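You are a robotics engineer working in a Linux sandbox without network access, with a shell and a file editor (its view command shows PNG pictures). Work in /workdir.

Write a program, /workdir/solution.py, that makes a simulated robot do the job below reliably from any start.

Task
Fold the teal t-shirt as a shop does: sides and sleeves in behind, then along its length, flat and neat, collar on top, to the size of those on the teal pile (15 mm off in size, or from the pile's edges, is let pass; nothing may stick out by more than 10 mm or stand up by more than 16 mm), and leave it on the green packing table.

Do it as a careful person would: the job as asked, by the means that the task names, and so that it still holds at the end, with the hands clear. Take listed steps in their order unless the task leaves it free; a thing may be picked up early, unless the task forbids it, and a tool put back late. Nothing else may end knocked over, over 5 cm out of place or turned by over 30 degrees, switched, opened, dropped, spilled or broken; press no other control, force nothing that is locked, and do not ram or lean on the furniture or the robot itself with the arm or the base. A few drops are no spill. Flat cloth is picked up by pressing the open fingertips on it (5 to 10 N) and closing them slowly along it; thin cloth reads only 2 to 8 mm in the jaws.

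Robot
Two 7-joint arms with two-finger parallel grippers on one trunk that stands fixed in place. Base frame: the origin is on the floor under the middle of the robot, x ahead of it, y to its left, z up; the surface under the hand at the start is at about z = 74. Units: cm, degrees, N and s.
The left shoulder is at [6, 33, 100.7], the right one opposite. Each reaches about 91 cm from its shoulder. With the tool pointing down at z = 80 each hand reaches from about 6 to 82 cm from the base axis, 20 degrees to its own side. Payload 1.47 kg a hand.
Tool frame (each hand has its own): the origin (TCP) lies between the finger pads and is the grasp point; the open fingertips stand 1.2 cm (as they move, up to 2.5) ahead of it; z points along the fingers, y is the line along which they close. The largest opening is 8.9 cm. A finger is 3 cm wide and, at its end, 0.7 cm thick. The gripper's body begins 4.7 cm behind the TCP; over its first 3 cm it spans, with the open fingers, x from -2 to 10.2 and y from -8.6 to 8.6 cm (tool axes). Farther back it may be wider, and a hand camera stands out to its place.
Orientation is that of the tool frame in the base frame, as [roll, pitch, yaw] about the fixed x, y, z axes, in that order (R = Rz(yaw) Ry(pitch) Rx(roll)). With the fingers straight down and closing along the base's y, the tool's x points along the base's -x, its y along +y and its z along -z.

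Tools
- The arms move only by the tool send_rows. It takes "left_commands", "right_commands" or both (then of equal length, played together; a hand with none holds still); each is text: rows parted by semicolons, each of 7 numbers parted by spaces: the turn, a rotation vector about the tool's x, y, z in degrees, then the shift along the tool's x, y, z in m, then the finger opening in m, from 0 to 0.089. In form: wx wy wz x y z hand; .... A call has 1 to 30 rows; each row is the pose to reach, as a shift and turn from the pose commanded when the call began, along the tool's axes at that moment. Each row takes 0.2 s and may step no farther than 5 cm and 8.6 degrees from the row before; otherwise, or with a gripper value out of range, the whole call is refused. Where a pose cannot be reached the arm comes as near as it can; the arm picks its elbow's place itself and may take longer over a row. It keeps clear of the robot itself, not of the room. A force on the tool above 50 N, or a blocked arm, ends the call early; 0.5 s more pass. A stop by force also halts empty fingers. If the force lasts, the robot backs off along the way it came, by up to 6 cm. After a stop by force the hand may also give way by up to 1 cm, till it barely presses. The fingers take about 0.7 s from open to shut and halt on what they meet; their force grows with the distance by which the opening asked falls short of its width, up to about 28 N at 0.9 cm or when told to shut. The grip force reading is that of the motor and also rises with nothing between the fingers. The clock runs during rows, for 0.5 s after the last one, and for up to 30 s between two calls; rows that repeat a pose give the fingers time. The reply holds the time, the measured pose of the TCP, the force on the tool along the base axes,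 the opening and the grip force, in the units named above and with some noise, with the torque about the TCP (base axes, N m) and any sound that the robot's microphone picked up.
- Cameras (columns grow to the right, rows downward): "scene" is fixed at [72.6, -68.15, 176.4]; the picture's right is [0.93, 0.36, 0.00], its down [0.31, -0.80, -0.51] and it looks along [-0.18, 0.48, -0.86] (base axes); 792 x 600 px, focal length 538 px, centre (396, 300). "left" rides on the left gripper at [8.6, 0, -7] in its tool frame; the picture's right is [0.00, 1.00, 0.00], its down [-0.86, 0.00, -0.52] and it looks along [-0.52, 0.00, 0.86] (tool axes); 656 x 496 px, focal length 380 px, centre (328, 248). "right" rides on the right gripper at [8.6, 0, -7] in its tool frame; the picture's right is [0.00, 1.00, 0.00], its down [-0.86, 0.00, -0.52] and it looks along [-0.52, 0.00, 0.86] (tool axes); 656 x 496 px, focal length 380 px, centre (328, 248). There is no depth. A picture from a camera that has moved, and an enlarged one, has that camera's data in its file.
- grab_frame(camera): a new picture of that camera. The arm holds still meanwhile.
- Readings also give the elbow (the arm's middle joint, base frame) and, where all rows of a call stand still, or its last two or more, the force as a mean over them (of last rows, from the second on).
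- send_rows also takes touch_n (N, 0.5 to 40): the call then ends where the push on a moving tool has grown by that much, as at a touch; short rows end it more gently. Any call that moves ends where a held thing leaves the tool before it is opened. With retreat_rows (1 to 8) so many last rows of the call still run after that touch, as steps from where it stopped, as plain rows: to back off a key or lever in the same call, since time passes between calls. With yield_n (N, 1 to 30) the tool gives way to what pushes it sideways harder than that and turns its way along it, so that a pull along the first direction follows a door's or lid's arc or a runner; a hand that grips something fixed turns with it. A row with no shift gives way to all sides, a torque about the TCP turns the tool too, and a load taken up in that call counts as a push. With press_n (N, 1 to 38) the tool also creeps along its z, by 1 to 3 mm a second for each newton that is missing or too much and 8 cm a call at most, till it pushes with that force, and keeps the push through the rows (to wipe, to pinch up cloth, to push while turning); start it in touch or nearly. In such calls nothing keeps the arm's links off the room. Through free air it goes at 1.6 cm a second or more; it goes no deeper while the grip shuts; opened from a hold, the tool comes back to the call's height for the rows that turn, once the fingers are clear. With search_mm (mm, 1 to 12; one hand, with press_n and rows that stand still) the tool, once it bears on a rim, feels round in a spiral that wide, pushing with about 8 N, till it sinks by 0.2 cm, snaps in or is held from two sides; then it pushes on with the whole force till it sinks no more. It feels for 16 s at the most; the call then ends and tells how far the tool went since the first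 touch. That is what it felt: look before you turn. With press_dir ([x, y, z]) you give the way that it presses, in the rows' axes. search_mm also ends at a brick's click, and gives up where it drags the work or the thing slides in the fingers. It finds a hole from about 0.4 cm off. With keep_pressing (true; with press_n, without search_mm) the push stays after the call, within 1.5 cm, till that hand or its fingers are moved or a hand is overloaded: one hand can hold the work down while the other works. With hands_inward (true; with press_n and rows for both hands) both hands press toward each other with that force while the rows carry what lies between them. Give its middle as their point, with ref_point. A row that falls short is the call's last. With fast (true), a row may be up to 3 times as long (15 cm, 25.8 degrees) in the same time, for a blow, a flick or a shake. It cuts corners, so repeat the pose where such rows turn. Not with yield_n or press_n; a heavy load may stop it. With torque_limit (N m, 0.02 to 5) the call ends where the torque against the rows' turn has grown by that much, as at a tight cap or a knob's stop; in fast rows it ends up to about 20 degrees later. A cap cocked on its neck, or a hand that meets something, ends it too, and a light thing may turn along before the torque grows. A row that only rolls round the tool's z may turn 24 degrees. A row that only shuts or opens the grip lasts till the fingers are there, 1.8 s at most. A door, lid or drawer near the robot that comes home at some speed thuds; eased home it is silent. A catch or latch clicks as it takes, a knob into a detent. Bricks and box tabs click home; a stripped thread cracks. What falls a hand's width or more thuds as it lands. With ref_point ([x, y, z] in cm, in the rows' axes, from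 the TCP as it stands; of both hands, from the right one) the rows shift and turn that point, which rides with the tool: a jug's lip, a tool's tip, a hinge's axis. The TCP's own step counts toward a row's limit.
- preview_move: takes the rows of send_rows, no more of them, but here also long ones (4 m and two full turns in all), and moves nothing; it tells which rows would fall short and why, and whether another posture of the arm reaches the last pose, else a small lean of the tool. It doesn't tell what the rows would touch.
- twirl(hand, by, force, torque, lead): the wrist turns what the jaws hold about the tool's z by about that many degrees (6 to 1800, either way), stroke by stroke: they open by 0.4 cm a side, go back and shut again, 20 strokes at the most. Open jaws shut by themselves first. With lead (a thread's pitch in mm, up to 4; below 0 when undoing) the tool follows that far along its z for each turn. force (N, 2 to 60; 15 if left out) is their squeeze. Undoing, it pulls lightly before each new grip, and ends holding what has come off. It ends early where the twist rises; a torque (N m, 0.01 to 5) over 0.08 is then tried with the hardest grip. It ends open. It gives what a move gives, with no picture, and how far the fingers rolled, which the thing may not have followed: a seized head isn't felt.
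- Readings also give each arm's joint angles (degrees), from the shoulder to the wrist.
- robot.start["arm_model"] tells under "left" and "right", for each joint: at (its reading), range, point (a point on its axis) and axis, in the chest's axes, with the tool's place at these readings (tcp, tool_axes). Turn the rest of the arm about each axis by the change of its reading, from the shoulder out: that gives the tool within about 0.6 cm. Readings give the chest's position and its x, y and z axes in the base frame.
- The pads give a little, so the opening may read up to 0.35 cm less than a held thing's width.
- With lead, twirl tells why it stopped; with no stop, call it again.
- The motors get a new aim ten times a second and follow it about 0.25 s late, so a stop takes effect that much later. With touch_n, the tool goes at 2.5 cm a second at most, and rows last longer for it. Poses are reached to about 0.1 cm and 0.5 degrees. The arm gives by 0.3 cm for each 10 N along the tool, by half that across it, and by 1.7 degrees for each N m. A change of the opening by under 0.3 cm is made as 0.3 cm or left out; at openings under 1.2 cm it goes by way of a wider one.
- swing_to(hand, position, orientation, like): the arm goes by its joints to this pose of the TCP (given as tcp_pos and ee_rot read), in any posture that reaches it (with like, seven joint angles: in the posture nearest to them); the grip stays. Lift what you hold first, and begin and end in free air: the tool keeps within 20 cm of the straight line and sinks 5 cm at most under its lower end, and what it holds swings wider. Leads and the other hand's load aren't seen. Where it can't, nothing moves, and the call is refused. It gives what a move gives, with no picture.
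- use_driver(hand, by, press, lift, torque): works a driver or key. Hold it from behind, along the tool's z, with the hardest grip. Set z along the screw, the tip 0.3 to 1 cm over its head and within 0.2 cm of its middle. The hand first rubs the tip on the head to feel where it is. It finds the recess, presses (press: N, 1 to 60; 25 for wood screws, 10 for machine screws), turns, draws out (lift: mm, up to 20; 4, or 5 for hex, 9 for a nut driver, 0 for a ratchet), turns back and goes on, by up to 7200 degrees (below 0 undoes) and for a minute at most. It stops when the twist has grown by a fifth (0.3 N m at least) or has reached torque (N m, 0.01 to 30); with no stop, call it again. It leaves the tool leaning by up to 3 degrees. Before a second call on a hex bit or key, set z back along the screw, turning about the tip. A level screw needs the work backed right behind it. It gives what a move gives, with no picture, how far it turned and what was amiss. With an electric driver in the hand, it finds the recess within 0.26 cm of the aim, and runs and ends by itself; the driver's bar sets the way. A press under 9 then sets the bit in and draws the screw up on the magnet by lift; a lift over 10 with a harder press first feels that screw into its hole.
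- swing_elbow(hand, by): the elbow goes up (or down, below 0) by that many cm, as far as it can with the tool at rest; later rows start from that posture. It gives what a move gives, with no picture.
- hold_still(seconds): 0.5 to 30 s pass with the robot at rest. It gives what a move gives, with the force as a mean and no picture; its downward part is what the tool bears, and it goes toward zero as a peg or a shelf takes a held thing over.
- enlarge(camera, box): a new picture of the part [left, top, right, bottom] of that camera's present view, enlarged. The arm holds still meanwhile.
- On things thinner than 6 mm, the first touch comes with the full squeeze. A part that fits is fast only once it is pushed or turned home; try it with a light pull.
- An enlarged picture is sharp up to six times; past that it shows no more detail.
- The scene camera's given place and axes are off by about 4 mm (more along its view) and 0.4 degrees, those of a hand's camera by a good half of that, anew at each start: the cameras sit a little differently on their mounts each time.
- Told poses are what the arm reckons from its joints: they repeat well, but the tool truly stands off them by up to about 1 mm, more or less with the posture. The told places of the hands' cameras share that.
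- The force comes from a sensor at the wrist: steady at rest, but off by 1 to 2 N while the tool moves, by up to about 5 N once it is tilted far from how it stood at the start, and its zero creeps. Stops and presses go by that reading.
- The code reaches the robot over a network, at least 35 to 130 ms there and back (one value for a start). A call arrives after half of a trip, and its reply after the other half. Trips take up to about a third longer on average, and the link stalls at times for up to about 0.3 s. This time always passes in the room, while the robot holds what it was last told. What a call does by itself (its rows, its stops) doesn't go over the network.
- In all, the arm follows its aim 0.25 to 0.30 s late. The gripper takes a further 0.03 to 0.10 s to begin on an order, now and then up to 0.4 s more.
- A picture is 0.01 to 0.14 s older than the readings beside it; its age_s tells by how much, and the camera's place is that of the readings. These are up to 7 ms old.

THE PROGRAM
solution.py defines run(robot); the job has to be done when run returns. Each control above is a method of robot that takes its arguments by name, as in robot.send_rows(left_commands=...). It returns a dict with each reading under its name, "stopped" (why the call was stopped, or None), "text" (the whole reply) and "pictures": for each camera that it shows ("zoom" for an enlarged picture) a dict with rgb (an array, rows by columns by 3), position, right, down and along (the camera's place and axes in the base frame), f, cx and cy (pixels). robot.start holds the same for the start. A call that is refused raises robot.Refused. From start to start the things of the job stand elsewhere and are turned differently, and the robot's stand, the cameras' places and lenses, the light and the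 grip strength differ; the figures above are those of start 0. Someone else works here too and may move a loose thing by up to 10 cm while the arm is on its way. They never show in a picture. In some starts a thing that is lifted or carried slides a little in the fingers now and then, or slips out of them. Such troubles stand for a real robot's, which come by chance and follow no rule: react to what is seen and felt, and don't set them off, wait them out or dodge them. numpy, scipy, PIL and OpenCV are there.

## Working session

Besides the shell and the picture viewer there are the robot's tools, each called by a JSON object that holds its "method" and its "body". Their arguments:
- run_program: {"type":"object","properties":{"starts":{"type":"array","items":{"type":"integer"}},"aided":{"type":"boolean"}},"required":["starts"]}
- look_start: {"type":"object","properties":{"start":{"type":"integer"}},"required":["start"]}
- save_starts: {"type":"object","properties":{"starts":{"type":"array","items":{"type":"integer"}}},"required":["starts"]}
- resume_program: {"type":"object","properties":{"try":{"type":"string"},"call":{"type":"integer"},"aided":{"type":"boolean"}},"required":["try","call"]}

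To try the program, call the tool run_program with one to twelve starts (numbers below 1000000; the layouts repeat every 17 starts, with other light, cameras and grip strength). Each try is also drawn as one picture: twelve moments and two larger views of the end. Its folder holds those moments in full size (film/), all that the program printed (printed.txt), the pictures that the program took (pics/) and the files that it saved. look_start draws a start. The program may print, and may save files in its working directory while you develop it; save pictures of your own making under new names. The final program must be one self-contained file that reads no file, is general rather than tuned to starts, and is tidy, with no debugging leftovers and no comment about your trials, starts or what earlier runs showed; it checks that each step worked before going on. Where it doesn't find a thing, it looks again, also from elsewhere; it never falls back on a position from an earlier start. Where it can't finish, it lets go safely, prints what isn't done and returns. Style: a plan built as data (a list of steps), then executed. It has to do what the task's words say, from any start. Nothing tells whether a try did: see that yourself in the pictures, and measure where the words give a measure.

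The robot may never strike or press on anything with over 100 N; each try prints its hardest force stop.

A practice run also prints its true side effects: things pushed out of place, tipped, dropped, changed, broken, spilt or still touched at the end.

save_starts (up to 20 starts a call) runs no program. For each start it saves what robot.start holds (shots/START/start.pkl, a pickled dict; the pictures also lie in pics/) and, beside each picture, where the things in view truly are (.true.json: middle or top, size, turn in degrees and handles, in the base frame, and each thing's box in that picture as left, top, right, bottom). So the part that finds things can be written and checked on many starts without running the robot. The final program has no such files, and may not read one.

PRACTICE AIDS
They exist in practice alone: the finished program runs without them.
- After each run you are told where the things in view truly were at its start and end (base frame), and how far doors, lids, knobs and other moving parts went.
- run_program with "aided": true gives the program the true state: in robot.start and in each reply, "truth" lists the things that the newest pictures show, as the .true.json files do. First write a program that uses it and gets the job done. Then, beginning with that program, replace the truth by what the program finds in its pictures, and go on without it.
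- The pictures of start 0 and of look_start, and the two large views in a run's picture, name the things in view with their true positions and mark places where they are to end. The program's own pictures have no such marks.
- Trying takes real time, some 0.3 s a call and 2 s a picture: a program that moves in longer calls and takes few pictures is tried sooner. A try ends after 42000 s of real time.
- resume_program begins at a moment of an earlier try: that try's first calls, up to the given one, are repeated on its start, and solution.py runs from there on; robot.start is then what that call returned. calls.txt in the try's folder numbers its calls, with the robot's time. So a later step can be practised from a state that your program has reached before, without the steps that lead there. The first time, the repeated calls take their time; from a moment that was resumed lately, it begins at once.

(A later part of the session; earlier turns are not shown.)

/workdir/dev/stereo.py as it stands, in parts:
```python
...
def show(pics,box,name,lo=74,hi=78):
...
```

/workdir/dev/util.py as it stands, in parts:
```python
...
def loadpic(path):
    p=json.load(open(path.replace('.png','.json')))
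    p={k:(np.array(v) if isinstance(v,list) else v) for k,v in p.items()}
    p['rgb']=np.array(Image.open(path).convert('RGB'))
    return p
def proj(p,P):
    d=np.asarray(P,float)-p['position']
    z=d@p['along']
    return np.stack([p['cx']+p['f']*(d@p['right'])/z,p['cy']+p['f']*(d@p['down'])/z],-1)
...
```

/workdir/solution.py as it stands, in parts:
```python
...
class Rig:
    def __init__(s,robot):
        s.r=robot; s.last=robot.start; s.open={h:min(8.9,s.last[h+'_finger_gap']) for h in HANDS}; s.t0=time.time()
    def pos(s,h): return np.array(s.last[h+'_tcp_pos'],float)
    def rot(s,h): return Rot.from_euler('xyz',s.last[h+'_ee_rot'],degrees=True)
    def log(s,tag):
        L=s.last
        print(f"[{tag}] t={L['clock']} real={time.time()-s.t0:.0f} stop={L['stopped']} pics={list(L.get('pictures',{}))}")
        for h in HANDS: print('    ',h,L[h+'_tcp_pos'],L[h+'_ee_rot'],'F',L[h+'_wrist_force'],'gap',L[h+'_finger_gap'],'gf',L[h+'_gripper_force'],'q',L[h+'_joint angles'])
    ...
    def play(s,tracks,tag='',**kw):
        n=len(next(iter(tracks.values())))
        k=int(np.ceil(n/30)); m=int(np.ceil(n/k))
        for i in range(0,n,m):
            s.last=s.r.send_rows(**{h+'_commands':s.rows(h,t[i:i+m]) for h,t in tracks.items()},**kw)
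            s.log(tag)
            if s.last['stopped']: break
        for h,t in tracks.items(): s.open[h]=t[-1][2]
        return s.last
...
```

```bash
cd /workdir; cat > dev/main.py <<'E'
"""Folds a t-shirt that lies face down on the table to the size of those on the pile.

Lengths are in cm and angles in degrees, in the robot's base frame.
"""
from collections import namedtuple
from dataclasses import dataclass, replace

import cv2
import numpy as np
from scipy.spatial import cKDTree
from scipy.spatial.transform import Rotation

HANDS = ("left", "right")
TABLE = 74.0
CLOTH = 0.4                 # front and back of the shirt together
WIDE_OPEN = 8.9
PINCH_FORCE = 7.0
HOVER = TABLE + 10.0        # fingertip height for a close look before a pinch
WORK_PLACE = (41.5, 12.0)   # both arms reach all round a shirt that has its middle here
PARKED = (40.0, -25.0, 100.0)

# Joint angles that choose the arms' postures.
SIDE_BY_SIDE = {"left": (20, 0, 0, 110, 0, 70, 110), "right": (20, -10, 0, 115, 0, 75, -70)}
LEFT_ELBOW_OUT = {-5: (-20, 57, 80, 105, -55, 75, 70), 31: (-80, 62, 97, 130, -64, 77, 48)}

Pose = namedtuple("Pose", "position rotation opening")


class Halt(Exception):
    """The job cannot go on."""


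@dataclass(frozen=True)
class Style:
    """How one part of the shirt is pinched, carried over and laid down."""
    opening: float   # of the jaws as they are set down
    lap: float       # how far the outer finger stands in from the edge
    least: float     # the jaws read at least this when all layers are caught
    arc: float       # height of the way over
    slack: float     # cloth that the bends take up
    lean: float      # of the hand at the end, away from the fold
    lay: float       # height of the fingertips at the end, over what lies below
    wipe: float      # height of the finger that strokes the pinched edge flat
    stroke: float    # length of that stroke


HEM = Style(opening=3.0, lap=0.0, least=0.12, arc=2.3, slack=0.8, lean=10, lay=1.0, wipe=1.1, stroke=2.6)
CUFF = Style(opening=3.0, lap=0.35, least=0.32, arc=7.5, slack=1.3, lean=0, lay=1.0, wipe=0.85, stroke=2.8)
SHOULDER = Style(opening=3.5, lap=-0.3, least=0.3, arc=13.0, slack=1.0, lean=0, lay=1.1, wipe=0.95, stroke=3.0)
SHOULDER_SLOPE = 18.0
SHOULDER_SPAN = 6.9


@dataclass
class Grip:
    """A place on the shirt's edge for one hand."""
    edge: np.ndarray
    inward: np.ndarray
    style: Style
    yaw: float       # the hand's yaw is kept near this
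    top: float       # height of the cloth there

    @property
    def point(self):
        """The spot under the inner finger, which stays still in the pinch."""
        return self.edge + self.inward * (self.style.opening + self.style.lap)


# ---------------------------------------------------------------- geometry

def unit(a):
    a = np.asarray(a, float)
    return a / np.linalg.norm(a)


def turned(a, degrees):
    c, s = np.cos(np.radians(degrees)), np.sin(np.radians(degrees))
    return np.array([c * a[0] - s * a[1], s * a[0] + c * a[1]])


def angle_from(a, b):
    return np.degrees(np.arctan2(a[0] * b[1] - a[1] * b[0], a @ b))


class Frame:
    """The shirt's own axes: from the middle of the hem, u across (away from the robot), v to the collar."""

    def __init__(self, origin, v):
        self.origin, self.v = np.array(origin, float), unit(v)
        self.u = turned(self.v, 90 if self.v[1] < 0 else -90)

    def along(self, a):
        return a[0] * self.u + a[1] * self.v

    def at(self, a):
        return self.origin + self.along(a)

    def local(self, points):
        return (np.asarray(points) - self.origin) @ np.array([self.u, self.v]).T


def down(yaw, lean=(0, 0)):
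    """Fingers down, the tool's x at this yaw, the top of the hand leaning toward (x, y) by degrees."""
    upright = Rotation.from_euler("xyz", [180, 0, yaw], degrees=True)
    return Rotation.from_rotvec([-lean[1], lean[0], 0], degrees=True) * upright


def finger_pose(point, z, ahead, yaw, opening, lean=0.0, finger=0, gap=None):
    """The pose with the jaws closing along `ahead` and a fingertip at point and z.

    finger is 1 for the one ahead, -1 for the one behind and 0 for the middle between them;
    gap is how far apart they really are, where that is not the opening asked.
    """
    gap = opening if gap is None else gap
    square = angle_from(np.array([1.0, 0.0]), ahead) + 90
    rotation = down(yaw + (square - yaw + 90) % 180 - 90, lean * ahead)
    closing = rotation.apply([0, 1, 0])
    closing *= np.sign(closing[:2] @ ahead)
    reach = 2.5 - 1.3 * (gap / WIDE_OPEN) ** 2
    position = np.array([*point, z]) - closing * finger * gap / 2 - rotation.apply([0, 0, reach])
    return Pose(position, rotation, opening)


def farthest(points, direction):
    score = points @ unit(direction)
    return points[score > score.max() - 0.06].mean(0)


def fit_edge(points, low, high):
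    """(a, b) of the line u = a + b v through the points with v between low and high."""
    points = points[(points[:, 1] > low) & (points[:, 1] < high)]
    if len(points) < 10:
        raise Halt("an edge of the shirt is not where it should be")
    for _ in range(3):
        b, a = np.polyfit(points[:, 1], points[:, 0], 1)
        miss = np.abs(points[:, 0] - a - b * points[:, 1])
        points = points[miss <= max(0.15, np.percentile(miss, 80))]
    return a, b


def area(outline):
    return cv2.contourArea(outline.astype(np.float32))


def centroid(outline):
    m = cv2.moments(outline.astype(np.float32))
    return np.array([m["m10"], m["m01"]]) / m["m00"]


# ---------------------------------------------------------------- seeing

def to_plane(picture, pixels, z):
    rays = picture["along"] + ((pixels[:, :1] - picture["cx"]) * picture["right"]
                               + (pixels[:, 1:] - picture["cy"]) * picture["down"]) / picture["f"]
    return (picture["position"] + rays * (z - picture["position"][2]) / rays[:, 2:])[:, :2]


def to_pixels(picture, points):
    offset = points - picture["position"]
    scale = picture["f"] / (offset @ picture["along"])
    return np.stack([picture["cx"] + scale * (offset @ picture["right"]),
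                     picture["cy"] + scale * (offset @ picture["down"])], -1)


def teal_mask(picture):
    """Teal is told from the green table by its blueness, split between the two for each picture."""
    r, g, b = cv2.split(cv2.GaussianBlur(picture["rgb"].astype(np.float32), (0, 0), 1.0))
    tint = (b - r) / (b + r + 24)
    values = tint[(g > 1.08 * r) & (g > 30)]
    if values.size < 500 or np.ptp(np.percentile(values, [2, 99.5])) < 0.12:
        return np.zeros(tint.shape, np.uint8)
    cut = np.percentile(values, [2, 99.5]).mean()
    for _ in range(8):
        cut = (np.median(values[values < cut]) + np.median(values[values >= cut])) / 2
    mask = ((tint > cut) & (g > 1.15 * r)).astype(np.uint8)
    return cv2.morphologyEx(mask, cv2.MORPH_OPEN, np.ones((3, 3), np.uint8))


def teal_contours(picture):
    """The outlines of teal things in pixels, the largest first."""
    soft = cv2.GaussianBlur(teal_mask(picture) * 255, (0, 0), 0.8)
    fine = (cv2.resize(soft, None, fx=3, fy=3) > 127).astype(np.uint8)
    found = cv2.findContours(fine, cv2.RETR_EXTERNAL, cv2.CHAIN_APPROX_NONE)[0]
    found = [(c[:, 0] + 0.5) / 3 for c in found]
    return sorted((c for c in found if area(c) > 600), key=area, reverse=True)


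def in_clear_view(picture, pixels, opening):
    """Which pixels lie neither at the picture's border nor where the fingers show."""
    rows, columns = picture["rgb"].shape[:2]
    x, y = pixels.T
    inside = (x > 3) & (x < columns - 3) & (y > 3) & (y < rows - 3)
    below = (y - picture["cy"]) / picture["f"]
    if opening < WIDE_OPEN:
        return inside & (below < 0.06)
    return inside & ((below < 0.15) | (np.abs(x - picture["cx"]) / picture["f"] < 0.34))


def height_map(pictures, points, heights):
    """The height at each point of a 1 mm grid: that at which two views of the weave agree best."""
    def blur(image, sigma):
        return cv2.GaussianBlur(image, (0, 0), sigma)

    greys = [np.log(p["rgb"].astype(np.float32).mean(2) + 8) for p in pictures]
    scores = []
    for z in heights:
        level = np.dstack([points, np.full(points.shape[:2], z)])
        views = []
        for picture, grey in zip(pictures, greys):
            where = (to_pixels(picture, level) - 0.5).astype(np.float32)
            view = cv2.remap(grey, where, None, cv2.INTER_CUBIC, borderMode=cv2.BORDER_REPLICATE)
            view = blur(view, 0.8) - blur(view, 4)
            views.append(view / np.sqrt(blur(view * view, 3) + 1e-5))
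        a, b = views
        scores.append(blur(a * b, 5) / np.sqrt(blur(a * a, 5) * blur(b * b, 5) + 1e-9))
    scores = np.array(scores)
    return np.where(scores.max(0) > 0.4, heights[scores.argmax(0)], np.nan)


def grid(frame, us, vs):
    u, v = np.meshgrid(np.arange(*us, 0.1), np.arange(*vs, 0.1))
    return frame.origin + u[..., None] * frame.u + v[..., None] * frame.v


def open_shirt_frame(outline):
    """The axes of the open shirt: its line of symmetry, pointing to the end with the sleeves."""
    middle = centroid(outline)
    tree, some = cKDTree(outline - middle), outline[::12] - middle

    def mismatch(angle):
        across = turned((1, 0), angle)
        return tree.query(some - 2 * np.outer(some @ across, across))[0].mean()

    angle = min(np.arange(-90, 90, 1.0), key=mismatch)
    angle = min(angle + np.arange(-1, 1, 0.1), key=mismatch)
    frame = Frame(middle, turned((0, 1), angle))
    local = frame.local(outline)
    if local[np.argmax(np.abs(local[:, 0])), 1] < 0:
        frame = Frame(middle, -frame.v)
    return from_hem(frame, outline)


def from_hem(frame, outline):
    """The same axes with their origin moved onto the hem."""
    u, v = frame.local(outline).T
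    return Frame(frame.at((0, np.median(v[(np.abs(u) < 6) & (v < v.min() + 5)]))), frame.v)


def strip_frame(frame, outline):
    """The axes midway between the two long edges of the shirt with its sides folded in."""
    local = frame.local(outline)
    end = local[:, 1].max() - 5
    a, b = np.mean([fit_edge(local[local[:, 0] * side > 0], 3, end) for side in (-1, 1)], 0)
    return from_hem(Frame(frame.at((a, 0)), frame.along((b, 1))), outline)


def side_grips(frame, outline, side):
    """The grips by the hem's corner and on the cuff, on the near (-1) or far (1) side."""
    flip = np.array([side, 1.0])
    local = frame.local(outline) * flip
    corner = farthest(local, (1, -1))
    a, b = fit_edge(local[local[:, 0] > corner[0] - 2], corner[1] + 1, corner[1] + 6)
    hem = np.array([a + b * (corner[1] + 2), corner[1] + 2])
    tip = farthest(local, (1, 0.3))
    sleeve = local[local[:, 0] > (tip[0] + 2 * hem[0]) / 3]
    if tip[0] < hem[0] + 4:
        raise Halt("a sleeve does not lie open")
    low = farthest(sleeve, (0.26, -1))
    inward = turned(unit(tip - low), 90)
    share = (sleeve - low) @ (tip - low) / np.sum((tip - low) ** 2)
    cuff = sleeve[(share > 0.45) & (share < 0.75) & ((sleeve - low) @ inward < 1.5)].mean(0)
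    grips = [Grip(frame.at(hem * flip), -side * frame.u, HEM, 90, TABLE + CLOTH),
             Grip(frame.at(cuff * flip), frame.along(inward * flip), CUFF, 90, TABLE + CLOTH)]
    return dict(zip(HANDS, sorted(grips, key=lambda grip: -grip.edge[1])))


def shoulder_grips(frame, outline):
    """The grips on the two shoulders, for hands that stand back to back."""
    local = frame.local(outline)
    length = local[:, 1].max()
    local = local[local[:, 1] > length - 5]
    grips = {}
    for hand, side, yaw in (("left", 1, 0), ("right", -1, 180)):
        inward = turned((0, -1), -side * SHOULDER_SLOPE)
        point = np.array([side * SHOULDER_SPAN, length - 5])
        faced = local[np.abs((local - point) @ turned(inward, 90)) < 1.0]
        edge = point + inward * np.percentile((faced - point) @ inward, 30)
        grips[hand] = Grip(frame.at(edge), frame.along(inward), SHOULDER, yaw, TABLE + 2 * CLOTH)
    return grips


def local_shift(picture, outline, grip):
    """How far the edge near a grip lies from the known outline in a close picture; None if it does not fit."""
    contours = teal_contours(picture)
    if not contours:
        return None
    pixels = np.vstack(contours)
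    seen = to_plane(picture, pixels[in_clear_view(picture, pixels, grip.style.opening)], grip.top - 0.1)
    seen = seen[np.linalg.norm(seen - grip.edge, axis=1) < 5.5][::4]
    if len(seen) < 40:
        return None
    tree, shift = cKDTree(outline), np.zeros(2)
    for _ in range(30):
        miss, nearest = tree.query(seen - shift)
        shift = (seen - outline[nearest])[miss <= np.percentile(miss, 90)].mean(0)
    return shift if np.median(miss) < 0.3 and np.linalg.norm(shift) < 1.5 else None


# ---------------------------------------------------------------- moving

class Arms:
    """The robot's two arms, moved through poses in the base frame."""

    def __init__(self, robot):
        self.robot, self.state = robot, robot.start
        self.opening = {hand: min(WIDE_OPEN, self.gap(hand)) for hand in HANDS}

    def gap(self, hand):
        return self.state[hand + "_finger_gap"]

    def pose(self, hand):
        return Pose(np.array(self.state[hand + "_tcp_pos"], float),
                    Rotation.from_euler("xyz", self.state[hand + "_ee_rot"], degrees=True), self.opening[hand])

    def picture(self, camera):
        picture = self.robot.grab_frame(camera=camera)["pictures"][camera]
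        return {key: np.array(value) if isinstance(value, (list, tuple)) else value for key, value in picture.items()}

    def swing(self, hand, position, rotation, posture):
        self.state = self.robot.swing_to(hand=hand, position=[float(v) for v in position], like=[float(v) for v in posture],
                                         orientation=[float(v) for v in rotation.as_euler("xyz", degrees=True)])

    def rows(self, hand, poses):
        here = self.pose(hand)
        back = here.rotation.inv()
        rows = [(*(back * p.rotation).as_rotvec(degrees=True), *back.apply(p.position - here.position) / 100,
                 p.opening / 100) for p in poses]
        return "; ".join(" ".join(f"{value:.5f}" for value in row) for row in rows)

    def play(self, tracks, **options):
        """Plays one pose a row for each hand; tells whether all hands arrived."""
        count = len(next(iter(tracks.values())))
        for part in np.array_split(np.arange(count), -(-count // 30)):
            commands = {hand + "_commands": self.rows(hand, [track[i] for i in part]) for hand, track in tracks.items()}
            self.state = self.robot.send_rows(**commands, **options)
            for hand, track in tracks.items():
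                self.opening[hand] = track[part[-1]].opening
            misses = [np.linalg.norm(self.pose(hand).position - track[part[-1]].position) for hand, track in tracks.items()]
            if self.state["stopped"] or max(misses) > 1.0:
                return False
        return True

    def move(self, *ways, step=4.5):
        """Goes straight from way to way, each a dict of poses by hand; tells whether all hands arrived."""
        now = {hand: self.pose(hand) for hand in HANDS if any(hand in way for way in ways)}
        tracks = {hand: [] for hand in now}
        for way in ways:
            goal = {**now, **way}
            turns = {hand: (now[hand].rotation.inv() * goal[hand].rotation).as_rotvec(degrees=True) for hand in now}
            count = int(max(max(np.linalg.norm(goal[hand].position - now[hand].position) / step,
                                np.linalg.norm(turns[hand]) / 7.5) for hand in now)) + 1
            for hand, (position, rotation, opening) in now.items():
                for t in np.arange(1, count + 1) / count:
                    tracks[hand].append(Pose(position + (goal[hand].position - position) * t,
                                             rotation * Rotation.from_rotvec(turns[hand] * t, degrees=True),
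                                             opening + (goal[hand].opening - opening) * t))
            now = goal
        return self.play(tracks)

    def must_move(self, *ways, **options):
        if not self.move(*ways, **options):
            raise Halt(f"an arm did not arrive ({self.state['stopped'] or 'out of reach'})")

    def rise(self, z=92.0):
        """Takes each hand that is lower straight up to this height."""
        low = {hand: self.pose(hand) for hand in HANDS if self.pose(hand).position[2] < z - 1}
        for hand, pose in low.items():
            shoulder = np.array([6.0, 33.0 if hand == "left" else -33.0])
            out = pose.position[:2] - shoulder
            place = shoulder + unit(out) * np.clip(np.linalg.norm(out), 32, 62)
            low[hand] = pose._replace(position=np.array([*place, z]))
        if low:
            self.move(low)


# ---------------------------------------------------------------- the job

class Job:
    def __init__(self, robot):
        self.arms = Arms(robot)
        self.frame = self.pile_size = self.pile_edge = self.width = None

    # Looking

    def view(self, hand, place, height):
        """A picture from this height over the table, with the place clear of the fingers."""
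        arms = self.arms
        pose = Pose(np.array([place[0], place[1] - 3.0, TABLE + height - 10.0]), down(90, (0, -22)), WIDE_OPEN)
        here = arms.pose(hand)
        near = np.linalg.norm(here.position - pose.position) < 14 and (here.rotation.inv() * pose.rotation).magnitude() < 0.2
        if not near:
            arms.rise()
            arms.swing(hand, pose.position, pose.rotation, SIDE_BY_SIDE[hand])
        if near or arms.opening[hand] < WIDE_OPEN:
            arms.must_move({hand: pose}, *[{hand: pose}] * 2)
        return arms.picture(hand)

    def search(self, hand, places, height, z, areas):
        """A picture and the whole outline in it of a teal thing with such an area; None if there is none."""
        for place in places:
            for _ in range(3):
                picture = self.view(hand, place, height)
                found = [(c, to_plane(picture, c, z)) for c in teal_contours(picture)]
                found = [(c, outline) for c, outline in found if areas[0] / 2 < area(outline) < areas[1]]
                if not found:
                    break
                pixels, outline = min(found, key=lambda item: np.linalg.norm(centroid(item[1]) - place))
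                if in_clear_view(picture, pixels, WIDE_OPEN).all() and area(outline) > areas[0]:
                    return picture, outline
                place = (outline.min(0) + outline.max(0)) / 2 - (0, 3)
        return None

    def park_right(self):
        self.arms.rise()
        if self.arms.pose("right").position[1] > PARKED[1] + 5:
            self.arms.swing("right", PARKED, down(90), SIDE_BY_SIDE["right"])

    def shirt_outline(self, place, areas, z):
        self.park_right()
        found = self.search("left", [place, (50, 20), (45, 0)], 53, z, areas)
        if found is None:
            raise Halt("the shirt is not in sight")
        return found[1]

    # Handling

    def hover(self, grips):
        self.arms.must_move({hand: finger_pose(g.point, HOVER, g.inward, g.yaw, g.style.opening, finger=1)
                             for hand, g in grips.items()})

    def pinch(self, grips):
        """Presses the fingertips on the cloth and draws the outer finger to the inner one."""
        def poses(drop, share):
            way = {}
            for hand, g in grips.items():
                gap = 1.3 + (g.style.opening - 1.3) * share if share >= 0 else 1.3 + share
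                way[hand] = finger_pose(g.point, g.top + drop, g.inward, g.yaw, g.style.opening, finger=1)
                slide = (g.style.opening - gap) / 2
                way[hand] = way[hand]._replace(position=way[hand].position + (*g.inward * slide, 0))
            return way

        self.arms.must_move(poses(2.0, 1), poses(1.0, 1), poses(0.0, 1))
        shares = (1.06, 1.03, 1, 1, 2 / 3, 1 / 3, 0, -0.6, -0.9)
        tracks = {hand: [poses(0.0, share)[hand]._replace(
            opening=1.3 + (g.style.opening - 1.3) * min(share, 1) if share >= 0 else 0.0) for share in shares]
            for hand, g in grips.items()}
        self.arms.play(tracks, press_n=PINCH_FORCE)

    def take(self, grips, outline):
        """Pinches the cloth at the grips, again where a hand misses; None if the shirt has moved."""
        taken, wanted = {}, dict(grips)
        for attempt in range(4):
            self.hover(wanted)
            shifts = {hand: local_shift(self.arms.picture(hand), outline, grips[hand]) for hand in wanted}
            if attempt == 0 and any(shift is None for shift in shifts.values()):
                return None
            for hand, shift in shifts.items():
                if shift is not None:
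                    wanted[hand] = replace(wanted[hand], edge=grips[hand].edge + shift)
            self.pinch(wanted)
            for hand, g in list(wanted.items()):
                if self.arms.gap(hand) >= (g.style.least if attempt < 2 else HEM.least):
                    taken[hand] = wanted.pop(hand)
                else:
                    wanted[hand] = replace(g, style=replace(g.style, opening=g.style.opening + 0.3, lap=0.4))
            if not wanted:
                return taken
            self.arms.move({hand: finger_pose(g.point, g.top + 0.5, g.inward, g.yaw, g.style.opening, finger=1)
                            for hand, g in wanted.items()})
        raise Halt("the cloth could not be pinched")

    def carry(self, *ways, **options):
        arrived = self.arms.move(*ways, **options)
        lost = [hand for hand in ways[0] if self.arms.gap(hand) < HEM.least]
        if lost:
            raise Halt(f"the cloth slipped out of the {' and '.join(lost)} hand")
        if not arrived:
            raise Halt(f"an arm did not arrive ({self.arms.state['stopped'] or 'out of reach'})")

    @staticmethod
    def holding(grip, point, z, ahead, lean=0.0):
        return finger_pose(point, z, ahead, grip.yaw, 0.0, lean, finger=1, gap=0.4)

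    def lift(self, grips):
        self.carry({hand: self.holding(g, g.point, g.top + 0.9, g.inward) for hand, g in grips.items()})

    def fold(self, grips, line, across, beds, lean=0.0):
        """Carries the held edge over the line through a point, in the direction across, and strokes it flat.

        beds are the heights of what each hand lays its part on; lean is that of the hands at the outset.
        """
        count = 12 + int(max(g.style.arc for g in grips.values()) > 10) * 8
        ways, ends = [{} for _ in range(count)], {}
        for hand, g in grips.items():
            span = 2 * (line - g.point) @ across - g.style.slack
            skew = angle_from(across, g.inward)
            for way, t in zip(ways, np.arange(1, count + 1) / count):
                share = (1 - np.cos(np.pi * t)) / 2
                point, ahead = g.point + across * span * share, turned(across, skew * (1 - 2 * share))
                z = (g.top + 0.8) * (1 - t) + (beds[hand] + g.style.lay) * t + g.style.arc * np.sin(np.pi * t)
                way[hand] = self.holding(g, point, z, ahead, lean * (1 - t) + g.style.lean * t)
            ends[hand] = point, ahead
        self.carry(*ways)
        self.release(grips, ends, beds)

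    def release(self, grips, ends, beds):
        """Opens the jaws and strokes the pinched edge out with the finger on the side of the fold."""
        ways = [{} for _ in range(7)]
        for hand, g in grips.items():
            (point, ahead), s = ends[hand], g.style
            path = [(-0.4, s.lay + 0.1, 2.0), (-0.3, (s.lay + s.wipe) / 2, 3.0),
                    *[(s.stroke * share, s.wipe, 3.0) for share in (0.25, 0.62, 1.0)],
                    (s.stroke + 0.6, s.wipe + 1.3, 3.0), (s.stroke + 0.6, s.wipe + 4.5, 3.0)]
            for way, (forward, z, opening) in zip(ways, path):
                way[hand] = finger_pose(point + ahead * forward, beds[hand] + z, ahead, g.yaw, opening, s.lean, finger=-1)
        self.arms.move(*ways)

    # The steps of the plan

    def measure_pile(self):
        found = self.search("right", [(38, -26), (45, -35), (35, -15)], 38, TABLE + 3, (180, 600))
        if found is None:
            raise Halt("the pile is not in sight")
        middle = centroid(found[1])
        pictures = [self.view("right", middle + (dx, -4), 38) for dx in (-4, 4, 0)]
        heights = height_map(pictures[:2], grid(Frame(middle, (0, 1)), (-5, 5), (-5, 5)), TABLE + np.arange(0, 12, 0.15))
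        if np.isnan(heights).mean() > 0.5:
            raise Halt("the pile's height could not be seen")
        rim = np.nanmedian(heights) - 1.0
        outline = min((to_plane(pictures[2], c, rim) for c in teal_contours(pictures[2])),
                      key=lambda o: np.linalg.norm(centroid(o) - middle))
        self.pile_size = sorted(cv2.minAreaRect(outline.astype(np.float32))[1])
        self.pile_edge = outline[:, 1].max()
        self.width = self.pile_size[0]
        print(f"Those on the pile measure {self.pile_size[0]:.1f} x {self.pile_size[1]:.1f} cm.")

    def fold_near_side(self):
        """Also draws the shirt to the work place, by the same two grips."""
        for _ in range(4):
            outline = self.shirt_outline((48, 12), (900, 2200), TABLE + 0.35)
            frame = open_shirt_frame(outline)
            grips = self.take(side_grips(frame, outline, -1), outline)
            if grips:
                break
        else:
            raise Halt("the shirt does not keep still")
        half = frame.local(outline)[:, 1].max() / 2
        middle, sign = frame.at((0, half)), np.sign(frame.v[1])
        pull = max(middle[0] - WORK_PLACE[0], 2.0)
        y = max(WORK_PLACE[1] + sign * 0.75, self.pile_edge + half + (4.5 if sign > 0 else 2.5))
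        y = np.clip(y, middle[1] - 0.4 * pull, middle[1] + 0.4 * pull)
        self.frame = goal = Frame((middle[0] - pull, y - sign * half), (0, sign))
        self.lift(grips)
        turn = angle_from(frame.v, goal.v)
        grips = {hand: replace(g, edge=goal.at(frame.local(g.edge)), inward=turned(g.inward, turn)) for hand, g in grips.items()}
        self.carry({hand: self.holding(g, g.point, g.top + 0.9, g.inward, 20) for hand, g in grips.items()}, step=1.5)
        self.fold(grips, goal.at((-self.width / 2, 0)), goal.u, dict.fromkeys(HANDS, TABLE + CLOTH), lean=20)

    def fold_far_side(self):
        for _ in range(4):
            outline = self.shirt_outline(self.frame.at((4, 20)), (700, 1800), TABLE + 0.4)
            local = self.frame.local(outline)
            a, b = fit_edge(local[local[:, 0] < -3], 3, local[:, 1].max() - 6)
            frame = Frame(self.frame.at((a + self.width / 2, 0)), self.frame.along((b, 1)))
            self.frame = frame = from_hem(frame, outline)
            grips = self.take(side_grips(frame, outline, 1), outline)
            if grips:
                break
        else:
            raise Halt("the shirt does not keep still")
        self.lift(grips)
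        beds = {hand: TABLE + CLOTH * (1 if g.edge @ frame.v < frame.at((0, 10)) @ frame.v else 2) for hand, g in grips.items()}
        self.fold(grips, frame.at((self.width / 2, 0)), -frame.u, beds)

    def fold_length(self):
        for _ in range(4):
            outline = self.shirt_outline(self.frame.at((0, 20)), (500, 1100), TABLE + 0.6)
            self.frame = frame = strip_frame(self.frame, outline)
            grips = shoulder_grips(frame, outline)
            x, y = grips["left"].point
            posture = [np.interp(y, list(LEFT_ELBOW_OUT), joint) for joint in zip(*LEFT_ELBOW_OUT.values())]
            self.arms.swing("left", (x + 4, y, 94), down(0), posture)
            self.arms.must_move({"right": Pose(np.array([*grips["right"].point - (3, 0), 92]), down(180), SHOULDER.opening)})
            grips = self.take(grips, outline)
            if grips:
                break
        else:
            raise Halt("the shirt does not keep still")
        length = frame.local(outline)[:, 1].max()
        self.lift(grips)
        self.fold(grips, frame.at((0, length / 2)), -frame.v, dict.fromkeys(HANDS, TABLE + 3 * CLOTH))

    def clear_away(self):
        self.arms.rise()


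PLAN = [
    ("measure the pile", Job.measure_pile),
    ("fold in the near side and sleeve", Job.fold_near_side),
    ("fold in the far side and sleeve", Job.fold_far_side),
    ("fold the collar end over onto the hem", Job.fold_length),
    ("take the hands away", Job.clear_away),
]


def run(robot):
    job = Job(robot)
    for index, (_, step) in enumerate(PLAN):
        try:
            step(job)
        except (Halt, robot.Refused) as trouble:
            print(f"Stopped: {trouble}. Not done: {'; '.join(name for name, _ in PLAN[index:])}.")
            return
    print("The shirt is folded.")
E
cat > dev/harness.py <<'E'


# ======== development harness
import time as _time
class _Spy:
    def __init__(s,r): s._r=r; s.start=r.start; s.Refused=r.Refused; s.t0=_time.time(); s.n=0; s.truth=None
    def __getattr__(s,name):
        f=getattr(s._r,name)
        def call(**kw):
            import sys
            fr=sys._getframe(1); names=[]
            while fr and len(names)<6:
                n=fr.f_code.co_name
                if n not in('play','move','must_move','<dictcomp>','<listcomp>','picture','swing') and not n.startswith('<'): names.append(n)
                fr=fr.f_back
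            L=f(**kw); s.n+=1
            for x in L.get('truth',[]) or []:
                if isinstance(x,dict) and x.get('name')=='teal t-shirt': s.truth=x
            if name in('send_rows','swing_to'):
                hs=[h for h in HANDS if h+'_commands' in kw or kw.get('hand')==h]
                print(f"#{s.n} {names[0]}<{names[1]} t={L['clock']} real={_time.time()-s.t0:.0f} {'STOP '+str(L['stopped']) if L['stopped'] else ''}")
                for h in hs: print('    ',h[0],L[h+'_tcp_pos'],[round(v) for v in L[h+'_ee_rot']],'F',L[h+'_wrist_force'],'gap',L[h+'_finger_gap'],'gf',L[h+'_gripper_force'],'q',[round(v) for v in L[h+'_joint angles']])
            else: print(f"#{s.n} {name} {kw.get('camera')} {names[:2]}")
            return L
        return call
_K=[[47.84,36.03],[42.07,41.42],[45.19,46.75],[45.2,40.83],[46.4,47.56],[46.39,45.24],[42.18,33.79],[36.34,28.6],[42.27,32.56],[38.84,36.62],[36.55,28.51],[45.0,28.76],[46.74,46.5],[42.87,41.54],[37.2,27.53],[46.27,44.27],[46.23,44.38]]
def _layout(robot): return int(np.argmin(np.linalg.norm(np.array(_K)-robot.start['left_tcp_pos'][:2],axis=1)))
def _variant(n):
    f='/workdir/dev/counter'; k=int(open(f).read()); open(f,'w').write(str(k+1)); return k%n
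_ls=local_shift
def local_shift(p,o,g):
    s=_ls(p,o,g); print('  shift',None if s is None else np.round(s,2),'edge',np.round(g.edge,1)); return s
_so=Job.shirt_outline
def _so2(self,place,areas,z):
    o=_so(self,place,areas,z)
    if self.frame is not None:
        L=self.frame.local(o); f=lambda v,s:round(float((L[np.abs(L[:,1]-v)<.3,0]*s).max()),1) if (np.abs(L[:,1]-v)<.3).any() else None
        vs=(1.5,5,10,15,20,25,30,33,36)
        print('OUT near',[f(v,-1) for v in vs],'far',[f(v,1) for v in vs],'v',np.round([L[:,1].min(),L[:,1].max()],1),'area',round(area(o)))
    t=self.arms.robot.truth
    if t: print('TRUTH',{k:t[k] for k in('top_z','own_corners','neck','corners')})
    return o
Job.shirt_outline=_so2
def _survey(job,v,height,tag):
    job.park_right(); c=job.frame.at((0,v)); ps=[job.view('left',c+(dx,-3),height) for dx in (-4,4)]
    import pickle; pickle.dump((ps,job.frame.origin,job.frame.v,job.arms.robot.truth),open(f'survey_{tag}.pkl','wb'))
    t=job.arms.robot.truth
    if t: print('TRUTH',tag,{k:t[k] for k in('top_z','own_corners','neck','corners')})
def _strip(job): _survey(job,20,46,'strip')
def _end(job): _survey(job,9.5,34,'end')
_run=run
E
cat > dev/e8.py <<'E'
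def run(robot):
    global HEM,SHOULDER,SHOULDER_SLOPE,SHOULDER_SPAN
    k=_layout(robot); print('layout',k)
    PLAN.insert(3,('s',_strip)); PLAN.append(('e',_end))
    if k in(2,5): HEM=replace(HEM,lap=.3,lean=0,wipe=.85,slack=1.2); SHOULDER_SLOPE=26.
    _run(_Spy(robot))
E
cat dev/main.py dev/harness.py dev/e8.py > solution.py; python3 -c "import solution"; python3 - <<'E'
import sys; sys.path[:0]=['/workdir','/workdir/dev']
import solution as S, numpy as np, glob
from util import loadpic
for r in ('007_start0','007_start2','007_start8','006_start1'):
    fs=[f for f in sorted(glob.glob(f'/workdir/runs/{r}/pics/*.png')) if '/000_' not in f]
    p=loadpic(fs[0]); c=S.teal_contours(p)[0]; o=S.to_plane(p,c,74.35); F=S.open_shirt_frame(o)
    print(r,S.area(o),S.in_clear_view(p,c,8.9).all(),F.origin,F.v,F.u,{h:(g.edge.round(1),g.inward.round(2),g.style.lap) for h,g in S.side_grips(F,o,-1).items()})
    p=loadpic(fs[10]); o=S.to_plane(p,S.teal_contours(p)[0],74.6)
    if r!='007_start2':
        G=S.strip_frame(S.Frame((41,33) if F.v[1]<0 else (41,-6.5),(0,np.sign(F.v[1]))),o); print('   ',S.area(o),{h:(G.local(g.edge).round(1),G.local(g.point).round(1),g.inward.round(2)) for h,g in S.shoulder_grips(G,o).items()})
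print(S.finger_pose((40,0),74.4,np.array([1.,0]),90,3.,10,finger=1))
E
```

```text
007_start0 1303.8402551406748 False [49.45904433 33.29962382] [-0.08367784 -0.99649286] [ 0.99649286 -0.08367784] {'left': (array([34.3, 32.4]), array([ 1.  , -0.08]), 0.0), 'right': (array([25.3,  8.6]), array([ 0.81, -0.59]), 0.35)}
    679.4869376983507 {'left': (array([ 7.9, 37.7]), array([ 6.9, 34.6]), array([-0.31,  0.95])), 'right': (array([-7.9, 37.6]), array([-6.9, 34.6]), array([0.31, 0.95]))}
007_start2 1297.9699549537454 False [46.08891444 33.27376865] [ 0.0732382  -0.99731448] [0.99731448 0.0732382 ] {'left': (array([31.3, 30. ]), array([1.  , 0.07]), 0.0), 'right': (array([26.1,  5.1]), array([ 0.89, -0.46]), 0.35)}
007_start8 1282.7158231297385 False [47.84354611 33.31451072] [-0.00872654 -0.99996192] [ 0.99996192 -0.00872654] {'left': (array([32.9, 31.3]), array([ 1.  , -0.01]), 0.0), 'right': (array([25.8,  7. ]), array([ 0.85, -0.53]), 0.35)}
    671.7514637952281 {'left': (array([ 8. , 37.5]), array([ 7. , 34.5]), array([-0.33,  0.94])), 'right': (array([-7.9, 37.4]), array([-7. , 34.4]), array([0.29, 0.96]))}
006_start1 1284.5595111012858 True [48.58721798 -7.08632676] [-0.04013179  0.9991944 ] [0.9991944  0.04013179] {'left': (array([25.6, 18.5]), array([0.83, 0.56]), 0.35), 'right': (array([33.6, -5.4]), array([1.  , 0.04]), 0.0)}
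    706.571598452101 {'left': (array([ 7.8, 37. ]), array([ 6.8, 34. ]), array([-0.32, -0.95])), 'right': (array([-8. , 37.5]), array([-7. , 34.5]), array([ 0.3 , -0.96]))}
Pose(position=array([3.89312595e+01, 2.51101223e-16, 7.69770271e+01]), rotation=Rotation.from_matrix(array([[ 1.65666092e-16,  9.84807753e-01, -1.73648178e-01],
                            [ 1.00000000e+00, -1.67400815e-16,  0.00000000e+00],
                            [-2.77555756e-17, -1.73648178e-01, -9.84807753e-01]])), opening=3.0)
```

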